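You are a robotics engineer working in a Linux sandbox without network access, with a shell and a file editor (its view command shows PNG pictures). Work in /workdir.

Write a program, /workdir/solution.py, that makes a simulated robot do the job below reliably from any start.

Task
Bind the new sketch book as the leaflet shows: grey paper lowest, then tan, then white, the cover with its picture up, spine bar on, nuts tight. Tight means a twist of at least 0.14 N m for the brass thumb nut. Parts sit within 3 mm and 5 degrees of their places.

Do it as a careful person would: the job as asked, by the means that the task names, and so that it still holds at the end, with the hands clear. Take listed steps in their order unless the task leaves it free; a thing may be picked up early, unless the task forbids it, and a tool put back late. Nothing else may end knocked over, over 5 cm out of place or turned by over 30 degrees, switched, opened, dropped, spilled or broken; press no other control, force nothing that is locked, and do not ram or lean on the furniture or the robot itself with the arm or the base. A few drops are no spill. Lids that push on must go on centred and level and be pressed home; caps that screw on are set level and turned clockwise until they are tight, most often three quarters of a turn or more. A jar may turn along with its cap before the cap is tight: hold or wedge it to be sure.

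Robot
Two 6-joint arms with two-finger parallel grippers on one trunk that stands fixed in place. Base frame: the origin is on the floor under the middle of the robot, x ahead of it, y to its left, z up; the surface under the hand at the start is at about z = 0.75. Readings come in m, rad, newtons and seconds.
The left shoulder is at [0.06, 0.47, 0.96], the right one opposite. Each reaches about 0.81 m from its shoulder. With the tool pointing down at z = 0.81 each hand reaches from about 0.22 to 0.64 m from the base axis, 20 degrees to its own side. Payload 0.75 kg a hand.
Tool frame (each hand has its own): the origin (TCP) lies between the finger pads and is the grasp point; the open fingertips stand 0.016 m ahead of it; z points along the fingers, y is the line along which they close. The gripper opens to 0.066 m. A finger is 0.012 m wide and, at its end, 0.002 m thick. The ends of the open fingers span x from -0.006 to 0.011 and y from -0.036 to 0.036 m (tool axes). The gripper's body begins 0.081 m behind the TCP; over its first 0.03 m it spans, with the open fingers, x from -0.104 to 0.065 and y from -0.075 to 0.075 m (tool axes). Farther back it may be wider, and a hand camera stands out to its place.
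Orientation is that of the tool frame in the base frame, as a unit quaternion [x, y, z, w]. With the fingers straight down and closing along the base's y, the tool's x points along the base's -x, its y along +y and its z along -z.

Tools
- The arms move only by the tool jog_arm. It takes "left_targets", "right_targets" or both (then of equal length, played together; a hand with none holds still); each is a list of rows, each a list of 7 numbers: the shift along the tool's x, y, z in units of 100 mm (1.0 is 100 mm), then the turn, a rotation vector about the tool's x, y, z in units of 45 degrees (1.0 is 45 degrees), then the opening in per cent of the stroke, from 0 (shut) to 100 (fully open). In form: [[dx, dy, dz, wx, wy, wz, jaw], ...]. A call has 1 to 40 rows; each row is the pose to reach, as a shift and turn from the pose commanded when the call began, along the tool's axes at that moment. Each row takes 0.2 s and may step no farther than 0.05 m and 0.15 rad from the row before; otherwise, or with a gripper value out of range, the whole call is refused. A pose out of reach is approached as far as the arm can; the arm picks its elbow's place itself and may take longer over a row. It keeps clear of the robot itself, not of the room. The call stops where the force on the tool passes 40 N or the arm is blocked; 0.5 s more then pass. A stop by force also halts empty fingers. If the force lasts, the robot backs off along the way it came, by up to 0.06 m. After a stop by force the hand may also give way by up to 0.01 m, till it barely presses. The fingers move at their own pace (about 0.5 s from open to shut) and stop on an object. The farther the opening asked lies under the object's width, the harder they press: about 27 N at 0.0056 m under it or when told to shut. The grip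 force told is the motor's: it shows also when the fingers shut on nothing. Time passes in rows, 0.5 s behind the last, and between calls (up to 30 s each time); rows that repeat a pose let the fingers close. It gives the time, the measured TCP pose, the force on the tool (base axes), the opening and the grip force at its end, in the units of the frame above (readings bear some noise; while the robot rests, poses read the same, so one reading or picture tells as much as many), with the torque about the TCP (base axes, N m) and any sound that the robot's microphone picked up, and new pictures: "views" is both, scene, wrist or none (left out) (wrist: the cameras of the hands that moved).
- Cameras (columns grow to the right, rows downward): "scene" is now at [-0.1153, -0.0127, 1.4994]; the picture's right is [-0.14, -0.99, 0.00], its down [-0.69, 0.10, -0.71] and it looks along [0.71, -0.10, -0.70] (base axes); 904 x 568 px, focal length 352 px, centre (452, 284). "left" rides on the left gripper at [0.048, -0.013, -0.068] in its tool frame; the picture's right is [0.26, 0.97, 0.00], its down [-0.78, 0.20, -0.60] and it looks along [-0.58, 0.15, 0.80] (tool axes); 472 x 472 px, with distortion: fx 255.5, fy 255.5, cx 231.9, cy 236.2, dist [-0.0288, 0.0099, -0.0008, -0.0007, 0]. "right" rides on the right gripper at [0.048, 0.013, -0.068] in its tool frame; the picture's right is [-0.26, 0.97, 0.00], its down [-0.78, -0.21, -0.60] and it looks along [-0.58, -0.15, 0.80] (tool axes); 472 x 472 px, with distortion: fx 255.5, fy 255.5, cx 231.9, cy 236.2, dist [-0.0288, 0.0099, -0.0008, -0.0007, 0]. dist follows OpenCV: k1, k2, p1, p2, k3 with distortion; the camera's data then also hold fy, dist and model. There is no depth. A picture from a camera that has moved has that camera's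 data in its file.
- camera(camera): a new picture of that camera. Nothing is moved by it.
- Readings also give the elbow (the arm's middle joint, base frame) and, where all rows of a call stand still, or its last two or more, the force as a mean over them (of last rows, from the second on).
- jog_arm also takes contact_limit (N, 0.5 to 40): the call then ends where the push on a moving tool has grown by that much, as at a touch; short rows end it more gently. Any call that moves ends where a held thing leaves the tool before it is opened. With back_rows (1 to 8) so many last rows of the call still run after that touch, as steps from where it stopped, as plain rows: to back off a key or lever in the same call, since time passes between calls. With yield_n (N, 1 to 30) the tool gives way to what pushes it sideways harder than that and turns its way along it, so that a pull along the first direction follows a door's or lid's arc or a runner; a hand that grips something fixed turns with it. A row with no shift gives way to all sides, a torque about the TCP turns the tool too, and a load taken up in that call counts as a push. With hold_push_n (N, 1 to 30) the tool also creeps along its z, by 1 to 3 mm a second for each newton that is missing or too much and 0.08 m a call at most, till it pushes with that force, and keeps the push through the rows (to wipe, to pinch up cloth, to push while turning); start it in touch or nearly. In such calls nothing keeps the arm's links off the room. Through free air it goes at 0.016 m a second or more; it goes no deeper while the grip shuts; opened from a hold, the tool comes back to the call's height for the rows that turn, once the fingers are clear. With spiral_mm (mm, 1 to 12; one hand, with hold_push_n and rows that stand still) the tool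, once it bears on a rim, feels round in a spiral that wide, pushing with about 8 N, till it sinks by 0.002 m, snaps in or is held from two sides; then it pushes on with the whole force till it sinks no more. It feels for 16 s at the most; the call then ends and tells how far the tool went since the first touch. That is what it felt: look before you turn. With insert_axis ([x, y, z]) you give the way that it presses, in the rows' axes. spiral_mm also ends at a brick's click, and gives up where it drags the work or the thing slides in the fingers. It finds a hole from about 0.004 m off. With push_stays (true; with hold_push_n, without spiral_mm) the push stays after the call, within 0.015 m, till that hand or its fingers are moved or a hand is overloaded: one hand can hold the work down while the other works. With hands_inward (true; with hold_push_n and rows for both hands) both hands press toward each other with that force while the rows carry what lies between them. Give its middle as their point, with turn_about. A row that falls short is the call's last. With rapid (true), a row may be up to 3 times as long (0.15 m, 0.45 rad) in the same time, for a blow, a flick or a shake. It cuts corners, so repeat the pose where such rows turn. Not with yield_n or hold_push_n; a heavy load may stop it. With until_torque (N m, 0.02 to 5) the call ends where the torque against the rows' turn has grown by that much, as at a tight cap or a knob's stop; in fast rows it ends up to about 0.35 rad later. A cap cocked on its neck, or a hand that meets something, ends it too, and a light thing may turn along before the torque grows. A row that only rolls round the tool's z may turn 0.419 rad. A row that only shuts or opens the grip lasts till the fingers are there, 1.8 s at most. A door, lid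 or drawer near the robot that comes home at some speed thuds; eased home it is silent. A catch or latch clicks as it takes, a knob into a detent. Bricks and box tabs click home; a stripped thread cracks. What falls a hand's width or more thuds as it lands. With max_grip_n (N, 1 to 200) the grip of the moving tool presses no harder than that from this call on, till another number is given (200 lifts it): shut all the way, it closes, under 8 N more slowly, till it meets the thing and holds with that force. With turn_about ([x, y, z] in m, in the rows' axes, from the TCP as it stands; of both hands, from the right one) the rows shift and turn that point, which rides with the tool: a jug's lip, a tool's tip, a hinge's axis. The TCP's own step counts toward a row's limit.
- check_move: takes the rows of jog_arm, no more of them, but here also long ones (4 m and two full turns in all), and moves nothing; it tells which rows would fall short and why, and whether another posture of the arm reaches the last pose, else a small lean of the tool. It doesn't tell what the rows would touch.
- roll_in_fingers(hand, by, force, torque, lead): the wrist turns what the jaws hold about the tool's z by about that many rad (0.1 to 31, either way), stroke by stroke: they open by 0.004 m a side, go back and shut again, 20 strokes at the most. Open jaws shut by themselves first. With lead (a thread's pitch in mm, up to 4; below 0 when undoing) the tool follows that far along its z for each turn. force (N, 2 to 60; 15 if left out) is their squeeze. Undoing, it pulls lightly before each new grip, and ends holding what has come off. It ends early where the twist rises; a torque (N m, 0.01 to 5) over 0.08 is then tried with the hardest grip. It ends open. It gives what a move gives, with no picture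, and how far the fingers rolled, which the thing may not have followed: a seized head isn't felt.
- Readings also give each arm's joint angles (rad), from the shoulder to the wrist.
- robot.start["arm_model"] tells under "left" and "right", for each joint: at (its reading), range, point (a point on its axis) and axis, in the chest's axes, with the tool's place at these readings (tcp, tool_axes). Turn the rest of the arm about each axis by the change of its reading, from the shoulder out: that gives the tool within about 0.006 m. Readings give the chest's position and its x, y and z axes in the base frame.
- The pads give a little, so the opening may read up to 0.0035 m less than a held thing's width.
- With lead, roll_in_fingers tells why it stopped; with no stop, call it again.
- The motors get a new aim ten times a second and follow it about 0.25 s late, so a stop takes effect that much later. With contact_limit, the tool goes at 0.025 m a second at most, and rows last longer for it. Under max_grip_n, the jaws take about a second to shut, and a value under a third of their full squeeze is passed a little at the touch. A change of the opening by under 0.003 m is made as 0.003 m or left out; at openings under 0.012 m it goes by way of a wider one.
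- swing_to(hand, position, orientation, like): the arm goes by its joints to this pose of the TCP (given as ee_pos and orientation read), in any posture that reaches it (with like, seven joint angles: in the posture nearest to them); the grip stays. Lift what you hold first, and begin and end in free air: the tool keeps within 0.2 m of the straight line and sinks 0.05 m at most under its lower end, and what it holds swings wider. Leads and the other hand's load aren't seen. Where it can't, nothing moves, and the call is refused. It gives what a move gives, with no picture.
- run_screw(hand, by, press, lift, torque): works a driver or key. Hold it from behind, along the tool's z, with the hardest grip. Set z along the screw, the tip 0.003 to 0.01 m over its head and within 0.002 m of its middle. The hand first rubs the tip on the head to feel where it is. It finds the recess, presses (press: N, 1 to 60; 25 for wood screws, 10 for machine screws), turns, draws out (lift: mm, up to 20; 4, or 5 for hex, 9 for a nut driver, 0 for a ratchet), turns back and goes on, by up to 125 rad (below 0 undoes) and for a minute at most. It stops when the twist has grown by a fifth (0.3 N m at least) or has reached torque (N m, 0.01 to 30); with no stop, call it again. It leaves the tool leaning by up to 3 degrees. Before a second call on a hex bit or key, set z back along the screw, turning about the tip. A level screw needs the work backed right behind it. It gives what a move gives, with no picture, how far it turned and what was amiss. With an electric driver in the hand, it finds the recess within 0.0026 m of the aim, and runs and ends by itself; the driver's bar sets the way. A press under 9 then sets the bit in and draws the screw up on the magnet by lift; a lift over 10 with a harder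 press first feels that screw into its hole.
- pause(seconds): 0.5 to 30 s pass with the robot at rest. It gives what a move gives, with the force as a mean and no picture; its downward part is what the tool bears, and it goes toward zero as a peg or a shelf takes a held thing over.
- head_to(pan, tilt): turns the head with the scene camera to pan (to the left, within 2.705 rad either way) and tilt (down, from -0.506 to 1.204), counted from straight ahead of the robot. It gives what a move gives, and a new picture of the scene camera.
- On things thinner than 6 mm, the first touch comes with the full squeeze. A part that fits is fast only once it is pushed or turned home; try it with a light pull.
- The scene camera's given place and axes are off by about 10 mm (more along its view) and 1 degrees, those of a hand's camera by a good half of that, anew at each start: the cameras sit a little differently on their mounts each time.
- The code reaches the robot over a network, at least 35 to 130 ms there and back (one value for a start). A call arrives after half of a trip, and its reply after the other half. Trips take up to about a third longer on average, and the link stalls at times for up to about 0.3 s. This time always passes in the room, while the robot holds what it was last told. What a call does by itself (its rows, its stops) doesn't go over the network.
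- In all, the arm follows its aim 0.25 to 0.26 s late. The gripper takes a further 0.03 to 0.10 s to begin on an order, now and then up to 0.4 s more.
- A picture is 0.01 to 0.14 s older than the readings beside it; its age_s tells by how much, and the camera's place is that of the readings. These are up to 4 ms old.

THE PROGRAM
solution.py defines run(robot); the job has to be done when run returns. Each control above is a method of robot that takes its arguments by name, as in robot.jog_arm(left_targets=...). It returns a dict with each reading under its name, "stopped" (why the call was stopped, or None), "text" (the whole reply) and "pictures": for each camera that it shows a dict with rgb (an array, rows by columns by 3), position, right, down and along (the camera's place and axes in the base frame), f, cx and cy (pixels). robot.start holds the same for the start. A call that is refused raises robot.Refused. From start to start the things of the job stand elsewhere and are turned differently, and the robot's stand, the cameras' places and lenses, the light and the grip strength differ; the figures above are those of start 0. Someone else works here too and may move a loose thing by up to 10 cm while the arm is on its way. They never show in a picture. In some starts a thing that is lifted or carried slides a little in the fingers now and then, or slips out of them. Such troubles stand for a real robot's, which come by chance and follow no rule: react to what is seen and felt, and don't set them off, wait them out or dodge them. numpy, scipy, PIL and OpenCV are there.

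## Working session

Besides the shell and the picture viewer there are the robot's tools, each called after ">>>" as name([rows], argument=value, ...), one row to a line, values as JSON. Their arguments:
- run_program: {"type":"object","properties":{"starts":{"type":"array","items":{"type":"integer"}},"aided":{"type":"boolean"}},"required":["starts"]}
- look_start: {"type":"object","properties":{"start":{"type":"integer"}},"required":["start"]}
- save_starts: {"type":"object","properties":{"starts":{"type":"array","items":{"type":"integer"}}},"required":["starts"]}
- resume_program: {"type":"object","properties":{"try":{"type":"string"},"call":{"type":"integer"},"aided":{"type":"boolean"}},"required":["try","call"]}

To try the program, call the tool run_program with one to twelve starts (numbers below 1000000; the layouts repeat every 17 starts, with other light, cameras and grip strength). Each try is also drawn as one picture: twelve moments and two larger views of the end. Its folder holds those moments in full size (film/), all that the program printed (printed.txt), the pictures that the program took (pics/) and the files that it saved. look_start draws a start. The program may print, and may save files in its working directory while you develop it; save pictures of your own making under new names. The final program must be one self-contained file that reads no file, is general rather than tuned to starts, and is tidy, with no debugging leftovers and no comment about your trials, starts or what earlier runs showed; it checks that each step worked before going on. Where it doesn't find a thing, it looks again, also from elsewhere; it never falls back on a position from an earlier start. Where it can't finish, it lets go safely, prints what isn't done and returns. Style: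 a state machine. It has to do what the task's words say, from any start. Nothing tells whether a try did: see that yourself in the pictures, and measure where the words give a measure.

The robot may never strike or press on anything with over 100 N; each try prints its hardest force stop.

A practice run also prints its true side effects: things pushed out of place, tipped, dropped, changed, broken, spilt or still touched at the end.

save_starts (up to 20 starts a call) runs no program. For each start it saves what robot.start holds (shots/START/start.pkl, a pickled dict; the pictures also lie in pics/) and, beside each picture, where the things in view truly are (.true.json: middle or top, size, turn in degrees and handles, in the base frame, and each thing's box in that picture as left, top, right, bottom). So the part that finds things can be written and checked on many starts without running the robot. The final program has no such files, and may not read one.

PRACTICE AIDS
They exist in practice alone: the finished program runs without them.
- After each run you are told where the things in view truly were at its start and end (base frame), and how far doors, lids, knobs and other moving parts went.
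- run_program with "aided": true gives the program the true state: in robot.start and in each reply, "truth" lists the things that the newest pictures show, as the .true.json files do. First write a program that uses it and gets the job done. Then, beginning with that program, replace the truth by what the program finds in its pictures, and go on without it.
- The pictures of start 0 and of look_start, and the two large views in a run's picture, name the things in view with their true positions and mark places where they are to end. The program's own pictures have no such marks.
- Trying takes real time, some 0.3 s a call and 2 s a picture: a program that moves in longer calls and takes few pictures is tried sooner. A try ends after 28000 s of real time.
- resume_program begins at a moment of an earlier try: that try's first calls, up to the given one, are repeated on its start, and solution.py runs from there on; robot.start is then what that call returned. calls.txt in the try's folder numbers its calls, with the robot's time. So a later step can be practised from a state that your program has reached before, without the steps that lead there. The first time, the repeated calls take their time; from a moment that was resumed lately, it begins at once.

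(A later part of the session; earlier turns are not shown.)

>>> run_program(starts=[49,53,35,55,56,57,58,59,60,61,62,63], aided=true)

```text
start 49: the program ran to its end; ended at 770 s after 525 calls; force stops 0; side effects: none; picture: runs/052_start49/film.png
truly, at the start (base frame, m): back cover with posts middle [0.425, -0.095, 0.804], turned -90.0 degrees; grey paper block middle [0.415, -0.345, 0.86], turned 161.0 degrees; tan paper block middle [0.415, -0.435, 0.86], turned 139.0 degrees; white paper block middle [0.415, -0.3, 0.86], turned 147.0 degrees; front cover with daisies middle [0.415, -0.388, 0.863], turned 90.0 degrees; spine bar middle [0.415, 0.08, 0.776], turned -90.0 degrees; brass thumb nut middle [0.399, 0.193, 0.769], turned -132.0 degrees; brass thumb nut middle [0.548, 0.192, 0.769], turned -8.0 degrees; brass thumb nut middle [0.271, 0.026, 0.769], turned 164.0 degrees; binding drawing board middle [0.515, -0.13, 0.773], turned -90.0 degrees; leaflet middle [0.672, -0.13, 0.895], turned -90.0 degrees
truly, at the end (base frame, m): back cover with posts middle [0.421, -0.09, 0.804], turned -90.0 degrees; grey paper block middle [0.421, -0.089, 0.792], turned -90.0 degrees; tan paper block middle [0.421, -0.087, 0.797], turned -90.0 degrees; white paper block middle [0.419, -0.088, 0.802], turned -91.0 degrees; front cover with daisies middle [0.42, -0.091, 0.806], turned -90.0 degrees; spine bar middle [0.421, -0.009, 0.811], turned -91.0 degrees; brass thumb nut middle [0.468, -0.009, 0.821], turned -155.0 degrees; brass thumb nut middle [0.374, -0.009, 0.821], turned -41.0 degrees; brass thumb nut middle [0.421, -0.009, 0.821], turned 177.0 degrees; binding drawing board middle [0.512, -0.126, 0.773], turned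 -90.0 degrees
The sketch book is bound.

start 53: the program ran to its end; ended at 969 s after 656 calls; force stops 0; side effects: none; picture: runs/052_start53/film.png
truly, at the start (base frame, m): back cover with posts middle [0.525, 0.005, 0.804], turned -90.0 degrees; grey paper block middle [0.515, -0.245, 0.86], turned 165.0 degrees; tan paper block middle [0.515, -0.335, 0.86], turned 140.0 degrees; white paper block middle [0.515, -0.2, 0.86], turned 149.0 degrees; front cover with daisies middle [0.515, -0.288, 0.863], turned 90.0 degrees; spine bar middle [0.515, 0.18, 0.776], turned -90.0 degrees; brass thumb nut middle [0.56, 0.351, 0.756], turned 87.0 degrees; brass thumb nut middle [0.664, 0.227, 0.769], turned 48.0 degrees; brass thumb nut middle [0.408, 0.152, 0.769], turned 110.0 degrees; daisy card set middle [0.64, -0.707, 0.759], turned -93.0 degrees; binding drawing board middle [0.615, -0.03, 0.773], turned -90.0 degrees
truly, at the end (base frame, m): back cover with posts middle [0.527, 0.006, 0.804], turned -90.0 degrees; grey paper block middle [0.528, 0.008, 0.792], turned -91.0 degrees; tan paper block middle [0.527, 0.008, 0.797], turned -90.0 degrees; white paper block middle [0.527, 0.008, 0.802], turned -91.0 degrees; front cover with daisies middle [0.527, 0.006, 0.806], turned -91.0 degrees; spine bar middle [0.528, 0.087, 0.811], turned -91.0 degrees; brass thumb nut middle [0.481, 0.087, 0.821], turned 45.0 degrees; brass thumb nut middle [0.528, 0.087, 0.821], turned 20.0 degrees; brass thumb nut middle [0.575, 0.087, 0.821], turned 121.0 degrees; daisy card set middle [0.64, -0.707, 0.759], turned -93.0 degrees; binding drawing board middle [0.617, -0.03, 0.773], turned -90.0 degrees; red paint tin middle [0.74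, -0.707, 0.76], turned -87.0 degrees
tighten_nut: the nut on the post isn't between the fingers
The sketch book is bound.

start 35: the program ran to its end; ended at 793 s after 558 calls; force stops 0; side effects: none; picture: runs/052_start35/film.png
truly, at the start (base frame, m): back cover with posts middle [0.425, -0.045, 0.804], turned -90.0 degrees; grey paper block middle [0.415, -0.295, 0.86], turned 161.0 degrees; tan paper block middle [0.415, -0.385, 0.86], turned 140.0 degrees; white paper block middle [0.415, -0.25, 0.86], turned 147.0 degrees; front cover with daisies middle [0.415, -0.338, 0.863], turned 90.0 degrees; spine bar middle [0.415, 0.13, 0.776], turned -90.0 degrees; brass thumb nut middle [0.387, 0.229, 0.769], turned -152.0 degrees; brass thumb nut middle [0.283, 0.224, 0.769], turned 30.0 degrees; brass thumb nut middle [0.513, 0.096, 0.769], turned -126.0 degrees; binding drawing board middle [0.515, -0.08, 0.773], turned -90.0 degrees; leaflet middle [0.672, -0.08, 0.895], turned -90.0 degrees
truly, at the end (base frame, m): back cover with posts middle [0.424, -0.042, 0.804], turned -91.0 degrees; grey paper block middle [0.425, -0.04, 0.792], turned -91.0 degrees; tan paper block middle [0.426, -0.041, 0.797], turned -90.0 degrees; white paper block middle [0.426, -0.041, 0.802], turned -90.0 degrees; front cover with daisies middle [0.425, -0.042, 0.806], turned -90.0 degrees; spine bar middle [0.426, 0.039, 0.811], turned -91.0 degrees; brass thumb nut middle [0.472, 0.038, 0.821], turned 139.0 degrees; brass thumb nut middle [0.378, 0.039, 0.821], turned -28.0 degrees; brass thumb nut middle [0.425, 0.039, 0.821], turned -131.0 degrees; binding drawing board middle [0.514, -0.077, 0.773], turned -90.0 degrees; daisy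 card set middle [0.54, -0.757, 0.759], turned -93.0 degrees; red paint tin middle [0.64, -0.757, 0.76], turned -87.0 degrees
study_nut: a nut isn't where it was seen
The sketch book is bound.

start 55: the program ran to its end; ended at 927 s after 627 calls; force stops 0; side effects: none; picture: runs/052_start55/film.png
truly, at the start (base frame, m): back cover with posts middle [0.475, 0.005, 0.804], turned -90.0 degrees; grey paper block middle [0.465, -0.245, 0.86], turned -122.0 degrees; tan paper block middle [0.465, -0.335, 0.86], turned -113.0 degrees; white paper block middle [0.465, -0.2, 0.86], turned -116.0 degrees; front cover with daisies middle [0.465, -0.288, 0.863], turned 90.0 degrees; spine bar middle [0.465, 0.18, 0.776], turned -90.0 degrees; brass thumb nut middle [0.296, 0.127, 0.759], turned -132.0 degrees; brass thumb nut middle [0.552, 0.381, 0.756], turned -78.0 degrees; brass thumb nut middle [0.459, 0.352, 0.756], turned 2.0 degrees; daisy card set middle [0.59, -0.707, 0.759], turned -93.0 degrees; red paint tin middle [0.69, -0.707, 0.76], turned -87.0 degrees; binding drawing board middle [0.565, -0.03, 0.773], turned -90.0 degrees
truly, at the end (base frame, m): back cover with posts middle [0.47, 0.01, 0.804], turned -90.0 degrees; grey paper block middle [0.47, 0.012, 0.792], turned -90.0 degrees; tan paper block middle [0.468, 0.012, 0.797], turned -91.0 degrees; white paper block middle [0.469, 0.012, 0.802], turned -91.0 degrees; front cover with daisies middle [0.468, 0.01, 0.806], turned -91.0 degrees; spine bar middle [0.47, 0.092, 0.811], turned -91.0 degrees; brass thumb nut middle [0.47, 0.091, 0.821], turned 163.0 degrees; brass thumb nut middle [0.423, 0.091, 0.821], turned -124.0 degrees; brass thumb nut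 middle [0.517, 0.091, 0.821], turned 151.0 degrees; daisy card set middle [0.59, -0.707, 0.759], turned -93.0 degrees; red paint tin middle [0.69, -0.707, 0.76], turned -87.0 degrees; binding drawing board middle [0.561, -0.025, 0.773], turned -90.0 degrees
The sketch book is bound.

start 56: the program ran to its end; ended at 775 s after 528 calls; force stops 0; side effects: none; picture: runs/052_start56/film.png
truly, at the start (base frame, m): back cover with posts middle [0.475, 0.055, 0.804], turned -90.0 degrees; grey paper block middle [0.465, -0.195, 0.86], turned 166.0 degrees; tan paper block middle [0.465, -0.285, 0.86], turned 138.0 degrees; white paper block middle [0.465, -0.15, 0.86], turned 147.0 degrees; front cover with daisies middle [0.465, -0.238, 0.863], turned 90.0 degrees; spine bar middle [0.465, 0.23, 0.776], turned -90.0 degrees; brass thumb nut middle [0.463, 0.436, 0.756], turned -9.0 degrees; brass thumb nut middle [0.321, 0.406, 0.756], turned -98.0 degrees; brass thumb nut middle [0.635, 0.312, 0.769], turned 170.0 degrees; binding drawing board middle [0.565, 0.02, 0.773], turned -90.0 degrees; leaflet middle [0.722, 0.02, 0.895], turned -90.0 degrees
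truly, at the end (base frame, m): grey paper block middle [0.475, 0.059, 0.792], turned -91.0 degrees; tan paper block middle [0.475, 0.059, 0.797], turned -91.0 degrees; white paper block middle [0.475, 0.059, 0.802], turned -91.0 degrees; front cover with daisies middle [0.474, 0.058, 0.806], turned -91.0 degrees; spine bar middle [0.476, 0.139, 0.811], turned -90.0 degrees; brass thumb nut middle [0.475, 0.139, 0.821], turned -52.0 degrees; brass thumb nut middle [0.522, 0.139, 0.821], turned -131.0 degrees; brass thumb nut middle [0.428, 0.139, 0.821], turned 127.0 degrees; daisy card set middle [0.59, -0.657, 0.759], turned -93.0 degrees; red paint tin middle [0.69, -0.657, 0.76], turned -87.0 degrees; binding drawing board middle [0.566, 0.022, 0.773], turned -90.0 degrees
The sketch book is bound.

start 57: the program ran to its end; ended at 1134 s after 909 calls; force stops 0; side effects: none; picture: runs/052_start57/film.png
truly, at the start (base frame, m): back cover with posts middle [0.425, -0.095, 0.804], turned -90.0 degrees; grey paper block middle [0.415, -0.345, 0.86], turned 167.0 degrees; tan paper block middle [0.415, -0.435, 0.86], turned 143.0 degrees; white paper block middle [0.415, -0.3, 0.86], turned 152.0 degrees; front cover with daisies middle [0.415, -0.388, 0.863], turned 90.0 degrees; spine bar middle [0.415, 0.08, 0.776], turned -90.0 degrees; brass thumb nut middle [0.299, 0.025, 0.769], turned -146.0 degrees; brass thumb nut middle [0.373, 0.123, 0.769], turned 121.0 degrees; brass thumb nut middle [0.422, 0.293, 0.756], turned 125.0 degrees; binding drawing board middle [0.515, -0.13, 0.773], turned -90.0 degrees; leaflet middle [0.672, -0.13, 0.895], turned -90.0 degrees
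truly, at the end (base frame, m): back cover with posts middle [0.425, -0.09, 0.804], turned -90.0 degrees; grey paper block middle [0.425, -0.088, 0.792], turned -91.0 degrees; tan paper block middle [0.425, -0.089, 0.797], turned -90.0 degrees; white paper block middle [0.424, -0.088, 0.802], turned -91.0 degrees; front cover with daisies middle [0.425, -0.09, 0.806], turned -90.0 degrees; spine bar middle [0.426, -0.009, 0.811], turned -91.0 degrees; brass thumb nut middle [0.379, -0.009, 0.821], turned -138.0 degrees; brass thumb nut middle [0.426, -0.009, 0.821], turned 140.0 degrees; brass thumb nut middle [0.473, -0.01, 0.821], turned 141.0 degrees; binding drawing board middle [0.515, -0.125, 0.773], turned -90.0 degrees
wipe_plate: the grey paper had to be wiped into its place
thread_part: the front cover has slid in the fingers, or the board has moved
thread_part: the front cover doesn't go onto the posts
thread_part: the front cover doesn't go onto the posts
thread_part: the front cover doesn't go onto the posts
take_bar: the spine bar isn't where it was seen
tighten_nut: the nut on the post isn't between the fingers
The sketch book is bound.

start 58: the program ran to its end; ended at 754 s after 533 calls; force stops 0; side effects: none; picture: runs/052_start58/film.png
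truly, at the start (base frame, m): back cover with posts middle [0.475, 0.055, 0.804], turned -90.0 degrees; grey paper block middle [0.465, -0.195, 0.86], turned 164.0 degrees; tan paper block middle [0.465, -0.285, 0.86], turned 144.0 degrees; white paper block middle [0.465, -0.15, 0.86], turned 151.0 degrees; front cover with daisies middle [0.465, -0.238, 0.863], turned 90.0 degrees; spine bar middle [0.465, 0.23, 0.776], turned -90.0 degrees; brass thumb nut middle [0.334, 0.353, 0.769], turned -82.0 degrees; brass thumb nut middle [0.355, 0.175, 0.769], turned -92.0 degrees; brass thumb nut middle [0.34, 0.287, 0.769], turned 83.0 degrees; daisy card set middle [0.59, -0.657, 0.759], turned -93.0 degrees; red paint tin middle [0.69, -0.657, 0.76], turned -87.0 degrees; binding drawing board middle [0.565, 0.02, 0.773], turned -90.0 degrees
truly, at the end (base frame, m): back cover with posts middle [0.475, 0.056, 0.804], turned -90.0 degrees; grey paper block middle [0.475, 0.058, 0.792], turned -91.0 degrees; tan paper block middle [0.474, 0.058, 0.797], turned -91.0 degrees; white paper block middle [0.475, 0.058, 0.802], turned -91.0 degrees; front cover with daisies middle [0.475, 0.056, 0.806], turned -91.0 degrees; spine bar middle [0.476, 0.138, 0.811], turned -90.0 degrees; brass thumb nut middle [0.522, 0.137, 0.821], turned -99.0 degrees; brass thumb nut middle [0.428, 0.137, 0.821], turned -94.0 degrees; brass thumb nut middle [0.475, 0.137, 0.821], turned 68.0 degrees; daisy card set middle [0.59, -0.657, 0.759], turned -93.0 degrees; red paint tin middle [0.69, -0.657, 0.76], turned -87.0 degrees; binding drawing board middle [0.565, 0.021, 0.773], turned -90.0 degrees
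The sketch book is bound.

start 59: the program ran to its end; ended at 947 s after 678 calls; force stops 0; side effects: none; picture: runs/052_start59/film.png
truly, at the start (base frame, m): back cover with posts middle [0.475, 0.005, 0.804], turned -90.0 degrees; grey paper block middle [0.465, -0.245, 0.86], turned 162.0 degrees; tan paper block middle [0.465, -0.335, 0.86], turned 140.0 degrees; white paper block middle [0.465, -0.2, 0.86], turned 148.0 degrees; front cover with daisies middle [0.465, -0.288, 0.863], turned 90.0 degrees; spine bar middle [0.465, 0.18, 0.776], turned -90.0 degrees; brass thumb nut middle [0.416, 0.314, 0.769], turned 146.0 degrees; brass thumb nut middle [0.334, 0.082, 0.769], turned 30.0 degrees; brass thumb nut middle [0.581, 0.276, 0.769], turned 149.0 degrees; binding drawing board middle [0.565, -0.03, 0.773], turned -90.0 degrees; leaflet middle [0.722, -0.03, 0.895], turned -90.0 degrees
truly, at the end (base frame, m): grey paper block middle [0.474, 0.008, 0.792], turned -91.0 degrees; tan paper block middle [0.474, 0.008, 0.797], turned -91.0 degrees; white paper block middle [0.473, 0.009, 0.802], turned -91.0 degrees; front cover with daisies middle [0.474, 0.007, 0.806], turned -91.0 degrees; spine bar middle [0.475, 0.089, 0.811], turned -91.0 degrees; brass thumb nut middle [0.428, 0.088, 0.821], turned 146.0 degrees; brass thumb nut middle [0.475, 0.088, 0.821], turned 54.0 degrees; brass thumb nut middle [0.522, 0.087, 0.821], turned 169.0 degrees; daisy card set middle [0.59, -0.707, 0.759], turned -93.0 degrees; red paint tin middle [0.69, -0.707, 0.76], turned -87.0 degrees; binding drawing board middle [0.565, -0.028, 0.773], turned -90.0 degrees
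wipe_plate: the grey paper had to be wiped into its place
wipe_plate: the grey paper had to be wiped into its place
seat_nut: the nut doesn't go onto its post
The sketch book is bound.

start 60: the program ran to its end; ended at 833 s after 586 calls; force stops 0; side effects: none; picture: runs/052_start60/film.png
truly, at the start (base frame, m): back cover with posts middle [0.425, -0.045, 0.804], turned -90.0 degrees; grey paper block middle [0.415, -0.295, 0.86], turned 163.0 degrees; tan paper block middle [0.415, -0.385, 0.86], turned 139.0 degrees; white paper block middle [0.415, -0.25, 0.86], turned 147.0 degrees; front cover with daisies middle [0.415, -0.338, 0.863], turned 90.0 degrees; spine bar middle [0.415, 0.13, 0.776], turned -90.0 degrees; brass thumb nut middle [0.519, 0.258, 0.769], turned 148.0 degrees; brass thumb nut middle [0.529, 0.031, 0.769], turned -48.0 degrees; brass thumb nut middle [0.335, 0.058, 0.769], turned 4.0 degrees; binding drawing board middle [0.515, -0.08, 0.773], turned -90.0 degrees; leaflet middle [0.672, -0.08, 0.895], turned -90.0 degrees
truly, at the end (base frame, m): back cover with posts middle [0.422, -0.041, 0.804], turned -90.0 degrees; grey paper block middle [0.422, -0.039, 0.792], turned -90.0 degrees; tan paper block middle [0.423, -0.039, 0.797], turned -90.0 degrees; white paper block middle [0.421, -0.039, 0.802], turned -91.0 degrees; front cover with daisies middle [0.422, -0.041, 0.806], turned -90.0 degrees; spine bar middle [0.423, 0.041, 0.811], turned -90.0 degrees; brass thumb nut middle [0.469, 0.04, 0.821], turned 66.0 degrees; brass thumb nut middle [0.422, 0.04, 0.821], turned 39.0 degrees; brass thumb nut middle [0.375, 0.04, 0.821], turned -47.0 degrees; daisy card set middle [0.54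, -0.757, 0.759], turned -93.0 degrees; binding drawing board middle [0.512, -0.076, 0.773], turned -90.0 degrees; red paint tin middle [0.64, -0.757, 0.76], turned -87.0 degrees
wipe_plate: the grey paper had to be wiped into its place
The sketch book is bound.

start 61: the program ran to its end; ended at 879 s after 579 calls; force stops 0; side effects: none; picture: runs/052_start61/film.png
truly, at the start (base frame, m): back cover with posts middle [0.425, 0.005, 0.804], turned -90.0 degrees; grey paper block middle [0.415, -0.245, 0.86], turned 161.0 degrees; tan paper block middle [0.415, -0.335, 0.86], turned 138.0 degrees; white paper block middle [0.415, -0.2, 0.86], turned 146.0 degrees; front cover with daisies middle [0.415, -0.288, 0.863], turned 90.0 degrees; spine bar middle [0.415, 0.18, 0.776], turned -90.0 degrees; brass thumb nut middle [0.331, 0.315, 0.769], turned -76.0 degrees; brass thumb nut middle [0.489, 0.364, 0.756], turned -13.0 degrees; brass thumb nut middle [0.557, 0.277, 0.769], turned 32.0 degrees; binding drawing board middle [0.515, -0.03, 0.773], turned -90.0 degrees; leaflet middle [0.672, -0.03, 0.895], turned -90.0 degrees
truly, at the end (base frame, m): back cover with posts middle [0.425, 0.007, 0.804], turned -90.0 degrees; grey paper block middle [0.426, 0.009, 0.792], turned -90.0 degrees; tan paper block middle [0.424, 0.009, 0.797], turned -91.0 degrees; white paper block middle [0.425, 0.01, 0.802], turned -91.0 degrees; front cover with daisies middle [0.425, 0.008, 0.806], turned -91.0 degrees; spine bar middle [0.426, 0.089, 0.811], turned -91.0 degrees; brass thumb nut middle [0.473, 0.088, 0.821], turned -72.0 degrees; brass thumb nut middle [0.426, 0.088, 0.821], turned -51.0 degrees; brass thumb nut middle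 [0.379, 0.089, 0.821], turned -41.0 degrees; daisy card set middle [0.54, -0.707, 0.759], turned -93.0 degrees; red paint tin middle [0.64, -0.707, 0.76], turned -87.0 degrees; binding drawing board middle [0.515, -0.028, 0.773], turned -90.0 degrees
study_nut: a nut isn't where it was seen
The sketch book is bound.

start 62: the program ran to its end; ended at 829 s after 576 calls; force stops 0; side effects: none; picture: runs/052_start62/film.png
truly, at the start (base frame, m): back cover with posts middle [0.425, 0.055, 0.804], turned -90.0 degrees; grey paper block middle [0.415, -0.195, 0.86], turned 159.0 degrees; tan paper block middle [0.415, -0.285, 0.86], turned 137.0 degrees; white paper block middle [0.415, -0.15, 0.86], turned 145.0 degrees; front cover with daisies middle [0.415, -0.238, 0.863], turned 90.0 degrees; spine bar middle [0.415, 0.23, 0.776], turned -90.0 degrees; brass thumb nut middle [0.353, 0.359, 0.769], turned 59.0 degrees; brass thumb nut middle [0.497, 0.192, 0.769], turned -27.0 degrees; brass thumb nut middle [0.456, 0.358, 0.769], turned -6.0 degrees; binding drawing board middle [0.515, 0.02, 0.773], turned -90.0 degrees; leaflet middle [0.672, 0.02, 0.895], turned -90.0 degrees
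truly, at the end (base frame, m): grey paper block middle [0.422, 0.06, 0.792], turned -91.0 degrees; tan paper block middle [0.424, 0.06, 0.797], turned -91.0 degrees; white paper block middle [0.423, 0.061, 0.802], turned -90.0 degrees; front cover with daisies middle [0.423, 0.058, 0.806], turned -91.0 degrees; spine bar middle [0.424, 0.14, 0.811], turned -90.0 degrees; brass thumb nut middle [0.471, 0.139, 0.821], turned 31.0 degrees; brass thumb nut middle [0.377, 0.14, 0.821], turned -4.0 degrees; brass thumb nut middle [0.424, 0.139, 0.821], turned -24.0 degrees; daisy card set middle [0.54, -0.657, 0.759], turned -93.0 degrees; red paint tin middle [0.64, -0.657, 0.76], turned -87.0 degrees; binding drawing board middle [0.513, 0.023, 0.773], turned -90.0 degrees
The sketch book is bound.

start 63: the program ran to its end; ended at 392 s after 334 calls; force stops 0; side effects: none; picture: runs/052_start63/film.png
truly, at the start (base frame, m): back cover with posts middle [0.475, 0.055, 0.804], turned -90.0 degrees; grey paper block middle [0.465, -0.195, 0.86], turned 162.0 degrees; tan paper block middle [0.465, -0.285, 0.86], turned 140.0 degrees; white paper block middle [0.465, -0.15, 0.86], turned 148.0 degrees; front cover with daisies middle [0.465, -0.238, 0.863], turned 90.0 degrees; spine bar middle [0.465, 0.23, 0.776], turned -90.0 degrees; brass thumb nut middle [0.528, 0.352, 0.769], turned -152.0 degrees; brass thumb nut middle [0.308, 0.177, 0.769], turned -160.0 degrees; brass thumb nut middle [0.512, 0.278, 0.769], turned 89.0 degrees; daisy card set middle [0.59, -0.657, 0.759], turned -93.0 degrees; red paint tin middle [0.69, -0.657, 0.76], turned -87.0 degrees; binding drawing board middle [0.565, 0.02, 0.773], turned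 -90.0 degrees; leaflet middle [0.722, 0.02, 0.895], turned -90.0 degrees
truly, at the end (base frame, m): back cover with posts middle [0.475, 0.055, 0.804], turned -90.0 degrees; grey paper block middle [0.474, 0.056, 0.792], turned -90.0 degrees; tan paper block middle [0.474, 0.056, 0.797], turned -91.0 degrees; white paper block middle [0.472, 0.057, 0.802], turned -91.0 degrees; front cover with daisies middle [0.445, -0.168, 0.797], turned -89.0 degrees; spine bar middle [0.465, 0.23, 0.776], turned -90.0 degrees; brass thumb nut middle [0.528, 0.352, 0.769], turned -152.0 degrees; brass thumb nut middle [0.308, 0.177, 0.769], turned -160.0 degrees; brass thumb nut middle [0.512, 0.278, 0.769], turned 89.0 degrees; binding drawing board middle [0.565, 0.02, 0.773], turned -90.0 degrees; leaflet middle [0.722, 0.02, 0.895], turned -90.0 degrees
wipe_plate: the grey paper had to be wiped into its place
regrip_plate: the right arm was stopped: stopped in row 19 (right hand): the held thing left the tool; the commanded pose is now the measured one
check_part: the front cover doesn't lie in its place
check_part: the front cover doesn't lie in its place
check_part: the front cover doesn't lie in its place
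check_part: the front cover doesn't lie in its place
check_part: the front cover doesn't lie in its place
check_part: the front cover doesn't lie in its place
check_part: the front cover doesn't lie in its place
check_part: the front cover doesn't lie in its place
check_part: the front cover doesn't lie in its place
check_part: the front cover doesn't lie in its place
check_part: the front cover doesn't lie in its place
check_part: the front cover doesn't lie in its place
check_part: the front cover doesn't lie in its place
check_part: the front cover doesn't lie in its place
check_part: the front cover doesn't lie in its place
check_part: the front cover doesn't lie in its place
check_part: the front cover doesn't lie in its place
check_part: the front cover doesn't lie in its place
check_part: the front cover doesn't lie in its place
check_part: the front cover doesn't lie in its place
check_part: the front cover doesn't lie in its place
check_part: the front cover doesn't lie in its place
check_part: the front cover doesn't lie in its place
check_part: the front cover doesn't lie in its place
Not done: the front cover isn't on, the spine bar isn't on, 3 of the nuts aren't tight.
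```

```bash
cd /workdir && grep -v "^    fit" runs/052_start63/log.txt | grep -v "truth back" | awk '/== take_plate/{n++} n>=4' | head -48 | cut -c1-200
```

```text
[106 152s] == take_plate
[110 157s] in rack [-0.0 0.3 -1.9 | -0.9 0.1 0.2] 0.99
[113 161s] width 0.002 30.2
[115 165s] == carry_plate
[116 165s] book [-0.3 -1.1 -0.0 | -0.0 0.0 -0.2] 0.89
[117 170s] == bring_plate
[118 170s] in hand [-12.2 17.6 -3.1 | -0.9 -0.2 -0.5] 0.97 [ -37.  -157.8    2.4]
[118 170s] == regrip_plate
[119 176s]    STOPPED jog_arm stopped in row 19 (right hand): the held thing left the tool; the commanded pose is now the measured one
[119 176s] TROUBLE the right arm was stopped: stopped in row 19 (right hand): the held thing left the tool; the commanded pose is now the measured one
[119 176s] == recover
[121 178s] == take_up
[121 178s] == check_part
[122 178s] posts [-0.3 -1.0 -0.0 | -0.0 0.0 -0.3] 0.85
[122 178s] seated [-0.3 2.7 -7.5 | 0.6 1.5 -0.3] 0.91
[122 178s] colour [248. 252. 238.] [np.float64(1.57), np.float64(0.24)]
[126 182s] posts [-0.3 -0.6 0.0 | -0.0 0.0 -0.3] 0.9
[126 182s] seated [-0.0 1.9 -9.9 | -0.2 0.4 -0.1] 1.0
[126 182s] colour [199. 200. 186.] [np.float64(1.34), np.float64(0.07)]
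[130 187s] posts [-0.6 -0.9 0.0 | -0.0 0.0 -0.4] 0.89
[130 187s] seated [0.6 2.5 -7.4 | 1.9 1.7 -0.1] 0.83
[130 187s] colour [242. 249. 237.] [np.float64(1.55), np.float64(0.23)]
[130 187s] TROUBLE the front cover doesn't lie in its place
[130 187s] == recover
[132 190s] == take_up
[132 190s] == check_part
[135 192s] posts [-0.3 -0.9 0.0 | -0.0 0.0 -0.3] 0.88
[135 192s] seated [-0.8 -0.1 -7.0 | 0.6 0.5 -0.9] 0.74
[135 192s] colour [231. 235. 223.] [np.float64(1.5), np.float64(0.17)]
[138 195s] posts [-0.4 -0.6 0.0 | -0.0 0.0 -0.3] 0.91
[138 195s] seated [-0.0 1.9 -9.9 | -0.2 0.3 -0.1] 0.99
[138 195s] colour [193. 193. 181.] [np.float64(1.31), np.float64(0.07)]
[141 198s] posts [-0.6 -0.9 0.0 | -0.0 0.0 -0.4] 0.9
[141 198s] seated [0.5 2.5 -7.3 | 1.9 1.6 -0.1] 0.88
[141 198s] colour [225. 228. 215.] [np.float64(1.47), np.float64(0.15)]
[141 198s] TROUBLE the front cover doesn't lie in its place
[141 198s] == recover
[143 201s] == take_up
[143 201s] == check_part
[145 202s] posts [-0.4 -1.0 0.0 | -0.0 0.0 -0.4] 0.89
[145 202s] seated [-0.1 2.8 -7.3 | 1.4 2.0 -0.4] 0.97
[145 202s] colour [220. 222. 209.] [np.float64(1.44), np.float64(0.12)]
[148 206s] posts [-0.5 -0.8 0.0 | -0.0 0.0 -0.4] 0.9
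[148 206s] seated [-0.2 1.6 -9.5 | -3.5 1.1 -0.9] 0.69
[148 206s] colour [192. 192. 179.] [np.float64(1.3), np.float64(0.08)]
[151 209s] posts [-0.6 -1.0 -0.0 | 0.0 0.0 -0.5] 0.85
[151 209s] seated [0.6 2.6 -7.2 | 1.7 1.9 -0.1] 0.73
[151 209s] colour [216. 217. 205.] [np.float64(1.42), np.float64(0.11)]
```

View /workdir/runs/052_start63/film.png

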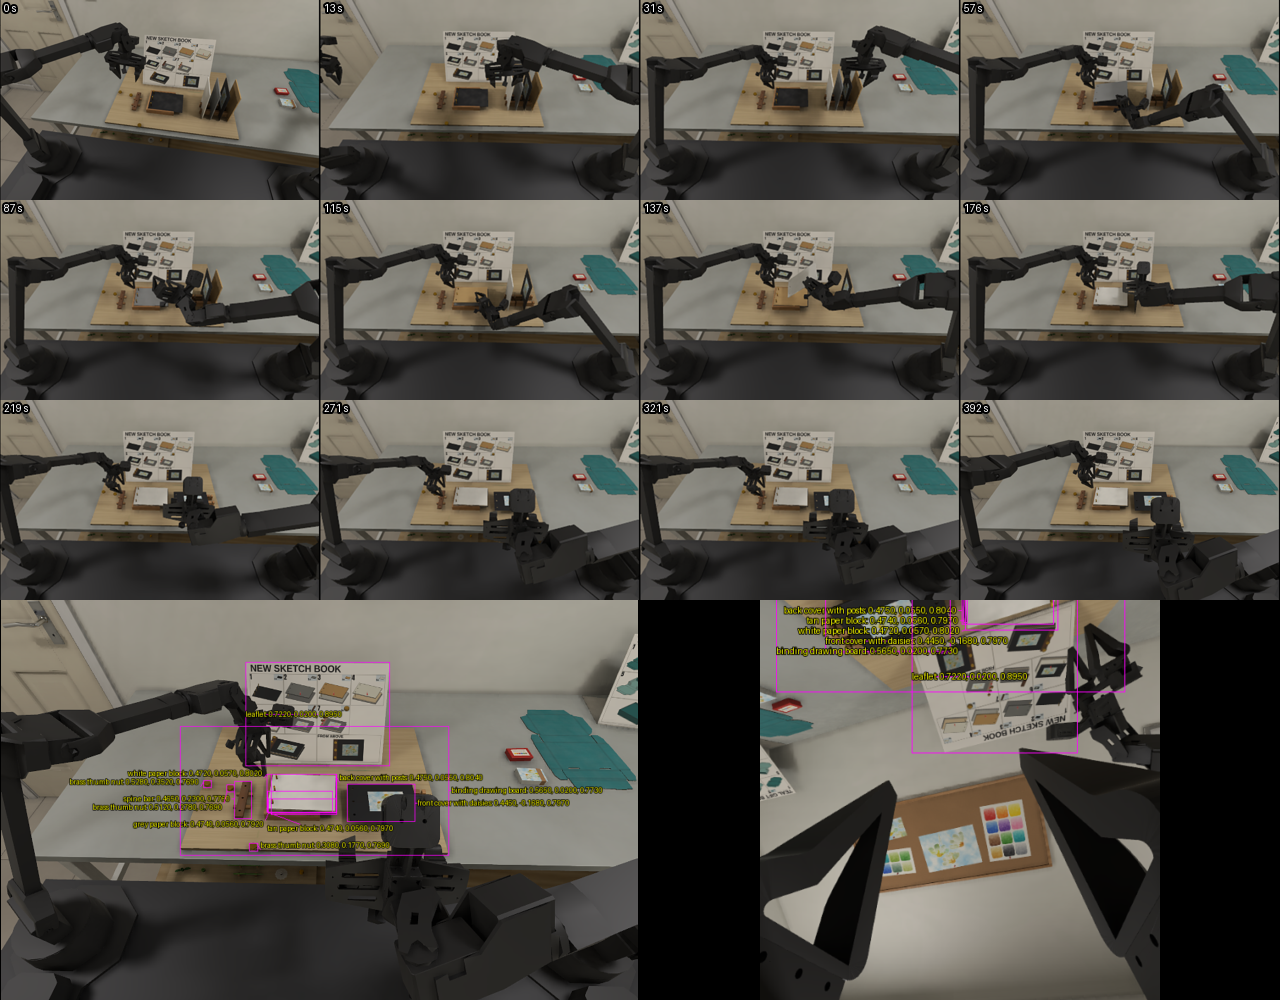

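```bash
cd /workdir && python dev/rise.py 052 2>&1 | tail -15; grep -v "^    fit" runs/052_start57/log.txt | grep -v "truth back" | awk '/== take_plate/{n++} n>=4' | head -70 | cut -c1-190
```

```text
numpy/_core/_methods.py:222: RuntimeWarning: Degrees of freedom <= 0 for slice
  ret = _var(a, axis=axis, dtype=dtype, out=out, ddof=ddof,
numpy/_core/_methods.py:180: RuntimeWarning: invalid value encountered in divide
  arrmean = um.true_divide(arrmean, div, out=arrmean,
numpy/_core/_methods.py:214: RuntimeWarning: invalid value encountered in scalar divide
  ret = ret.dtype.type(ret / rcount)
0
lead/half(3) grip(3) hold(3) roll(3) J(3) half
nan
nan
Traceback (most recent call last):
  File "/workdir/dev/rise.py", line 14, in <module>
    tot=R[:,3:12].sum(1); print(np.percentile(tot,[1,10,50,90,99]))
        ~^^^^^^^^
IndexError: too many indices for array: array is 1-dimensional, but 2 were indexed
[112 161s] == take_plate
[115 166s] in rack [0.1 0.1 -1.6 | -0.8 0.2 0.1] 0.95
[118 171s] width 0.0019 33.0
[120 176s] == carry_plate
[121 176s] book [-0.2 -1.3 0.0 | -0.0 0.0 -0.4] 0.93
[122 181s] == bring_plate
[123 181s] in hand [1.3 -1.7 -5.7 | -1.1 0.4 -0.4] 0.85 [ -50.9 -138.4    3.6]
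[124 185s] == thread_part
[125 185s] holes [[0.5, -34.2, 23.2], [0.5, -34.3, 22.9], [0.5, -34.3, 22.7]] aim 5.0 aside [0. 0. 0.] [-1.4, -4.2, 3.8]
[127 187s] holes [[1.1, -1.2, 2.0], [1.1, -1.3, 2.0], [1.1, -1.5, 2.0]] aim 4.0 aside [0. 0. 0.] [-1.7, -2.8, 4.7]
[129 188s] holes [[-0.7, -0.2, 0.5], [-0.7, -0.0, 0.3], [-0.7, 0.1, 0.2]] aim 2.0 aside [0. 0. 0.] [-1.6, -3.4, 4.5]
[131 190s] holes [[-0.4, 0.1, -5.2], [-0.4, 0.2, -5.0], [-0.4, 0.2, -4.8]] aim -4.5 aside [0. 0. 0.] [-1.2, -3.8, 4.4]
[133 191s] holes [[-0.1, -0.5, -6.8], [-0.1, -0.5, -6.9], [-0.1, -0.4, -7.1]] aim -8.0 aside [0. 0. 0.] [-3.0, -2.3, 4.0]
[133 191s] == release_plate
[136 198s] == check_part
[137 198s] posts [-0.6 -0.5 0.0 | -0.0 0.0 -0.1] 0.5
[137 198s] seated [0.1 -1.7 11.1 | 0.6 8.6 2.3] 0.85
[137 198s] colour [53. 54. 54.] [np.float64(0.13), np.float64(1.29)]
[137 198s] == retake_plate
[146 211s] width 0.0021 33.0
[146 211s] == thread_part
[147 211s] holes [[1.2, -3.3, 0.3], [0.6, -1.4, -6.6], [0.0, 0.4, -13.6]] aim 5.0 aside [0. 0. 0.] [-12.7, -11.7, 19.1]
[147 211s] TROUBLE the front cover has slid in the fingers, or the board has moved
[147 211s] == recover
[148 212s] == bring_plate
[149 212s] in hand [-0.2 -1.3 -9.6 | -3.0 1.6 0.2] 0.82 [ -78.2 -155.7    3.6]
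[149 212s] == regrip_plate
[151 220s] in hand [-4.7 5.0 7.1 | 1.6 -1.4 1.1] 0.72 [ -76.5 -159.3    2.6]
[160 230s] width 0.0019 33.0
[161 234s] == bring_plate
[162 234s] in hand [3.5 -2.6 -5.6 | -0.7 0.3 -0.3] 0.81 [ -55.1 -135.9    4.1]
[163 238s] == thread_part
[164 238s] holes [[0.4, -33.3, 22.2], [0.4, -33.3, 21.8], [0.4, -33.3, 21.4]] aim 5.0 aside [0. 0. 0.] [-1.8, -4.9, 3.7]
[166 240s] holes [[0.4, -0.1, 1.5], [0.4, -0.3, 1.9], [0.4, -0.5, 2.3]] aim 4.0 aside [0. 0. 0.] [-1.7, -3.4, 4.3]
[168 241s] holes [[0.2, -0.2, -2.7], [0.2, -0.0, -2.7], [0.2, 0.2, -2.7]] aim -2.7 aside [0. 0. 0.] [-1.8, -3.0, 4.2]
[170 243s] in hand [-0.7 7.8 2.7 | -0.6 0.0 0.2] 0.62 [ -55.4 -141.6    0.9]
[170 243s] holes [[0.7, 7.5, -3.6], [0.7, 7.6, -3.6], [0.7, 7.6, -3.6]] aim -7.7 aside [0. 0. 0.] [-0.8, -4.1, 6.3]
[172 245s] holes [[0.7, -1.6, -1.8], [0.7, -1.4, -1.5], [0.7, -1.2, -1.3]] aim -8.0 aside [0. 0. 0.] [1.7, 3.7, 2.7]
[174 246s] holes [[-1.0, 1.7, -3.3], [-1.0, 1.7, -3.3], [-1.0, 1.7, -3.4]] aim 1.0 aside [-0.  0.  0.] [3.0, 3.0, -8.1]
[176 248s] holes [[0.1, 7.6, -3.5], [0.1, 7.5, -3.7], [0.1, 7.4, -4.0]] aim -8.0 aside [-0.  0.  0.] [-3.0, -3.6, 5.9]
[178 249s] holes [[-0.6, 7.7, -3.1], [-0.6, 7.7, -3.1], [-0.6, 7.7, -3.1]] aim -8.0 aside [-0.  0.  0.] [1.8, 5.8, 4.1]
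[180 250s] holes [[-0.7, 7.8, -3.0], [-0.7, 7.8, -3.0], [-0.7, 7.7, -3.0]] aim -8.0 aside [-0.  0.  0.] [1.9, 5.4, 2.8]
[182 251s] holes [[-0.7, 7.8, -2.9], [-0.7, 7.8, -3.0], [-0.7, 7.7, -3.1]] aim -8.0 aside [-0.  0.  0.] [1.2, 4.8, 4.0]
[184 253s] holes [[-0.7, 7.9, -2.8], [-0.7, 7.8, -2.9], [-0.7, 7.7, -3.0]] aim -7.9 aside [-0.  0.  0.] [1.0, 5.3, 4.0]
[186 254s] holes [[-0.8, 7.8, -2.8], [-0.8, 7.8, -2.9], [-0.8, 7.8, -2.9]] aim -7.8 aside [-0.  0.  0.] [0.7, 4.0, 4.5]
[188 255s] holes [[-1.0, 7.9, -2.8], [-1.0, 7.8, -2.9], [-1.0, 7.8, -2.9]] aim -7.8 aside [-0.  0.  0.] [0.8, 4.2, 3.5]
[190 256s] holes [[-0.8, 7.9, -2.8], [-0.8, 7.8, -3.0], [-0.8, 7.7, -3.2]] aim -7.8 aside [-0.  0.  0.] [1.0, 4.1, 2.7]
[192 258s] holes [[-0.9, 8.0, -2.6], [-0.9, 7.8, -2.8], [-0.9, 7.7, -3.1]] aim -7.8 aside [-0.  0.  0.] [1.1, 3.0, 3.0]
[194 259s] holes [[-1.1, 8.0, -2.5], [-1.1, 7.8, -2.8], [-1.1, 7.7, -3.0]] aim -7.6 aside [-0.  0.  0.] [2.1, 4.7, 3.5]
[196 260s] holes [[-1.1, 8.0, -2.4], [-1.1, 7.8, -2.7], [-1.1, 7.7, -2.9]] aim -7.5 aside [-0.  0.  0.] [1.0, 3.7, 3.1]
[198 261s] holes [[-1.3, 8.0, -2.5], [-1.3, 7.9, -2.7], [-1.3, 7.7, -3.0]] aim -7.4 aside [-0.  0.  0.] [1.4, 3.0, 2.3]
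[200 263s] holes [[-1.4, 8.1, -2.7], [-1.4, 8.0, -2.9], [-1.4, 7.9, -3.1]] aim -7.5 aside [-0.  0.  0.] [1.2, 3.1, 4.2]
[202 264s] holes [[-1.4, 8.0, -2.5], [-1.4, 7.9, -2.7], [-1.4, 7.7, -3.0]] aim -7.7 aside [-0.  0.  0.] [1.3, 2.9, 4.2]
[204 265s] holes [[-1.6, 7.9, -2.7], [-1.6, 7.8, -2.8], [-1.6, 7.7, -2.9]] aim -7.5 aside [-0.  0.  0.] [1.4, 2.8, 3.5]
[206 266s] holes [[-1.5, 7.9, -2.7], [-1.5, 7.8, -2.7], [-1.5, 7.8, -2.7]] aim -7.7 aside [-0.  0.  0.] [0.9, 4.4, 3.2]
[208 268s] holes [[-1.6, 7.9, -2.7], [-1.6, 7.9, -2.7], [-1.6, 7.9, -2.6]] aim -7.7 aside [-0.  0.  0.] [1.3, 2.8, 4.9]
[210 269s] holes [[-1.7, 7.8, -2.8], [-1.7, 7.8, -2.8], [-1.7, 7.8, -2.8]] aim -7.6 aside [-0.  0.  0.] [1.1, 2.1, 3.2]
[212 270s] holes [[-1.8, 7.7, -3.1], [-1.8, 7.8, -3.0], [-1.8, 7.8, -2.9]] aim -7.8 aside [-0.  0.  0.] [0.5, 3.3, 3.9]
[214 271s] holes [[-1.8, 7.8, -3.0], [-1.8, 7.8, -3.0], [-1.8, 7.8, -2.9]] aim -7.9 aside [-0.  0.  0.] [1.8, 3.3, 4.2]
[216 272s] holes [[-2.0, 7.8, -3.1], [-2.0, 7.8, -3.0], [-2.0, 7.8, -3.0]] aim -7.9 aside [-0.  0.  0.] [0.2, 3.2, 3.3]
[218 274s] holes [[-2.0, 7.8, -3.0], [-2.0, 7.8, -2.9], [-2.0, 7.8, -2.9]] aim -8.0 aside [-0.  0.  0.] [1.2, 2.9, 4.0]
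[220 275s] holes [[-2.0, 7.8, -2.9], [-2.0, 7.8, -2.9], [-2.0, 7.8, -2.8]] aim -7.9 aside [-0.  0.  0.] [0.1, 3.1, 3.3]
[222 276s] holes [[-2.0, 7.9, -2.6], [-2.0, 7.8, -2.9], [-2.0, 7.7, -3.1]] aim -7.8 aside [-0.  0.  0.] [1.1, 3.2, 2.0]
[224 277s] holes [[-2.1, 8.0, -2.4], [-2.1, 7.8, -2.8], [-2.1, 7.7, -3.2]] aim -7.6 aside [-0.  0.  0.] [-0.3, 2.1, 2.7]
[226 278s] holes [[-2.0, 8.3, -2.5], [-2.0, 8.1, -2.9], [-2.0, 7.9, -3.4]] aim -7.4 aside [-0.  0.  0.] [0.1, 2.2, 2.6]
[228 280s] holes [[-2.0, 8.2, -2.4], [-2.0, 8.0, -2.8], [-2.1, 7.7, -3.2]] aim -7.5 aside [-0.  0.  0.] [0.3, 2.7, 2.7]
[230 281s] holes [[-2.1, 8.0, -2.5], [-2.1, 7.8, -2.9], [-2.1, 7.6, -3.4]] aim -7.4 aside [-0.  0.  0.] [0.2, 2.2, 2.2]
[232 282s] holes [[-2.1, 8.2, -2.4], [-2.1, 8.0, -2.9], [-2.1, 7.8, -3.3]] aim -7.5 aside [-0.  0.  0.] [0.4, 2.4, 2.8]
[234 283s] holes [[-2.2, 8.2, -2.2], [-2.2, 8.0, -2.7], [-2.2, 7.7, -3.2]] aim -7.4 aside [-0.  0.  0.] [0.1, 3.2, 2.2]
[236 284s] holes [[-2.1, 8.1, -2.1], [-2.2, 7.9, -2.6], [-2.2, 7.7, -3.0]] aim -7.2 aside [-0.  0.  0.] [-0.4, 2.3, 4.2]
```

```bash
cd /workdir && grep -H "in hand \[" runs/0{3[0-9],4[0-6],5[02]}_*/log.txt 2>/dev/null | grep -v pitch | python -c "
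import sys,re
for l in sys.stdin:
    m=re.search(r'runs/(\S+)/log.txt:\[(\d+) .*in hand \[(.*?)\|(.*?)\] (\S+) (.*)',l)
    if not m: continue
    d=[float(x) for x in m.group(3).split()]
    if (d[0]**2+d[1]**2)**.5>7: print(m.group(1),m.group(2),d,m.group(4),m.group(5),m.group(6))
" | tail -50; sed -n '/^class Part/,/^NUT/p' src/d_model.py
```

```text
035_start2 87 [-7.4, 1.2, -1.7]  0.3 0.9 3.8 0.64 [ -50.1 -123.6    3.6]
042_start20 101 [-6.8, 2.6, -4.8]  -0.7 0.5 3.4 0.77 [ -52.7 -139.3    4. ]
042_start22 88 [-7.5, 3.3, -2.8]  0.1 0.7 4.5 0.83 [ -52.  -124.5    4.8]
043_start19 75 [-15.3, 26.1, -1.2]  -0.8 -0.1 -4.5 0.78 [ -21.9 -152.8    2.5]
043_start26 32 [-18.0, 24.4, -0.0]  0.1 -0.5 -0.8 0.86 [ -26.8 -149.5    2.4]
043_start29 114 [-8.6, 3.2, -1.4]  -0.3 0.2 4.0 0.86 [ -52.8 -137.5    3.3]
043_start33 32 [-7.0, 0.9, -1.9]  -0.1 0.1 3.8 0.85 [ -50.5 -121.4    4.5]
043_start33 65 [-18.3, 27.7, -2.2]  -0.0 0.3 -2.7 0.81 [ -23.  -154.8    4.4]
043_start33 69 [-7.9, -9.4, -1.3]  -0.1 -0.4 0.6 0.92 [ -16.6 -144.8    5.6]
043_start33 71 [-7.9, -9.5, -2.1]  -0.0 -0.0 0.4 0.93 [  -9.6 -135.2    7.7]
043_start33 73 [-11.7, -9.7, -2.1]  0.1 -0.1 1.3 0.89 [  -0.8 -125.5    9.9]
043_start33 75 [-10.6, -9.2, -1.1]  0.0 -0.3 1.3 0.79 [   7.3 -116.6   11. ]
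043_start33 77 [-9.9, -8.4, -1.3]  -0.1 -0.1 1.2 0.92 [  14.9 -108.5   12.2]
043_start33 81 [-7.3, -9.9, -0.1]  0.2 -0.1 0.9 0.91 [ 27.2 -91.4  14. ]
043_start33 83 [-11.0, -8.3, -3.0]  -0.1 -0.4 1.3 0.86 [ 36.5 -84.   16.7]
043_start33 85 [-6.3, 9.0, -12.3]  1.6 -9.4 1.4 0.85 [ 45.  -93.2  24.4]
043_start33 261 [8.6, -6.3, -4.3]  -0.6 -0.5 2.5 0.25 [ -62.4 -116.1    8.1]
043_start33 261 [17.0, -51.3, 13.4]  3.8 -1.0 9.1 0.36 [-76.7 -62.8  -3.1]
043_start33 263 [22.0, -46.8, 4.2]  -1.1 4.6 2.4 0.35 [-73.6 -75.1  -7. ]
043_start33 263 [4.7, 120.8, -5.7]  -0.9 -3.3 -1.2 0.35 [ -47.5 -247.     9.3]
043_start33 265 [21.4, -27.4, -1.9]  -0.1 2.8 -7.2 0.26 [ -57.6 -105.6    3. ]
043_start33 265 [18.5, -41.7, -3.8]  -0.8 0.8 9.2 0.38 [-79.8 -71.5   6.1]
043_start33 267 [7.7, 15.2, -17.9]  -5.0 5.0 -2.1 0.28 [ -52.4 -143.4    5.1]
043_start33 267 [7.7, 15.2, -17.9]  -5.0 5.0 -2.1 0.28 [ -52.4 -143.4    5.1]
044_start33 65 [-18.3, 27.7, -2.1]  0.0 0.3 -2.8 0.8 [ -22.9 -154.9    4.4]
045_start2 191 [-7.7, 4.5, -1.8]  -0.2 0.1 2.7 0.78 [ -26.8 -172.     2.5]
045_start3 58 [-7.2, 2.4, -2.9]  -0.2 -0.0 4.2 0.77 [ -51.1 -124.     4.5]
045_start3 138 [-8.3, 1.6, -3.2]  -0.4 -1.4 3.8 0.65 [ -48.2 -123.7    6. ]
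045_start3 140 [-9.0, 6.6, 0.9]  0.1 1.2 4.4 0.64 [ -49.2 -126.8    4.5]
045_start3 180 [-10.4, 2.8, -2.6]  -0.2 -0.0 4.6 0.85 [ -51.2 -140.1    4.6]
050_start39 86 [-21.7, 29.6, 2.0]  0.4 0.2 -2.3 0.93 [ -21.2 -154.5    2. ]
050_start39 88 [-6.7, 5.8, -2.1]  -0.3 0.3 2.3 0.67 [ -20.9 -159.7    3.1]
052_start53 57 [-13.2, 20.3, -0.3]  0.5 0.8 -3.0 0.87 [ -28.5 -146.5    2.7]
052_start57 170 [-0.7, 7.8, 2.7]  -0.6 0.0 0.2 0.62 [ -55.4 -141.6    0.9]
052_start57 245 [-0.4, -14.6, -6.7]  0.1 -0.7 1.4 0.92 [ -55.6 -133.3    4.8]
052_start57 390 [-0.4, 8.0, 3.8]  -0.1 -0.9 1.0 0.63 [ -56.9 -141.2    1.4]
052_start57 392 [0.5, -8.1, 1.0]  1.8 0.1 -0.9 0.73 [ -55.3 -134.     4.7]
052_start57 402 [1.0, -8.1, 1.0]  2.2 0.4 -1.4 0.69 [ -55.5 -133.5    5.5]
052_start57 413 [-2.0, 19.1, 3.7]  0.1 0.3 -0.7 0.91 [ -52.1 -154.4   -0.3]
052_start61 57 [-16.0, 23.1, 0.1]  -0.2 -0.1 -0.3 0.75 [ -32.8 -146.3    2.1]
052_start61 89 [-7.9, 0.8, -0.6]  -0.0 0.2 3.6 0.65 [ -48.7 -122.6    2.8]
052_start63 93 [-6.9, 2.1, 0.1]  0.0 -0.1 3.3 0.76 [ -49.6 -122.8    3.2]
052_start63 118 [-12.2, 17.6, -3.1]  -0.9 -0.2 -0.5 0.97 [ -37.  -157.8    2.4]
class Part:
    """A flat part with three holes. Its frame: origin under the middle hole, z up, x along the holes."""
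    name: str
    size: tuple
    colour: tuple
    hole_y: float              # of the holes, from the part's middle
    grip_y: float = 0          # of the fingers on a plate, from its holes

    @property
    def solid(self):
        holes = tuple((x, self.hole_y, HOLE_R) for x in POST_X)
        return Solid(shifted(0, -self.hole_y, self.size[2] / 2), self.size, self.colour, holes=holes)

    @property
    def hold(self):
        """The tool's pose on a plate: by its faces, at the edge that is nearest to the robot."""
        way = rot(Z * -63 * DEG) @ Y
        return pose((0.016 - self.size[0] / 2, self.grip_y, self.size[2] / 2), np.c_[np.cross(Z, way), Z, way])

    def in_rack(self, slot_y):
        above_foot = self.size[1] / 2 - self.hole_y
        return shifted(RACK_X, slot_y - self.size[2] / 2, RACK_Z + above_foot) @ turned(X, -90)


GREY = Part("grey paper", (0.131, 0.186, 0.005), (130, 132, 140), 0.079, -0.125)
TAN = Part("tan paper", (0.131, 0.186, 0.005), (170, 138, 88), 0.079, -0.125)
WHITE = Part("white paper", (0.131, 0.186, 0.005), (195, 195, 193), 0.079, -0.125)
COVER = Part("front cover", (0.135, 0.190, 0.003), DARK, 0.081, -0.140)
BAR = Part("spine bar", (0.135, 0.024, 0.008), WALNUT, 0.0)
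PICTURE = block((-0.0357, 0.0357), (-0.1435, -0.0434), (0.003, 0.0034), (190, 200, 210))    # in the cover's frame
PLATES = (GREY, TAN, WHITE, COVER)
PARTS = (*PLATES, BAR)

# The nut's frame: origin in its middle, z towards its closed top.
NUT = [Solid(shifted(z=0.0021), (0.0198, 0.0198, 0.0076), BRASS, True, ((0, 0, 0.0094),)),
```

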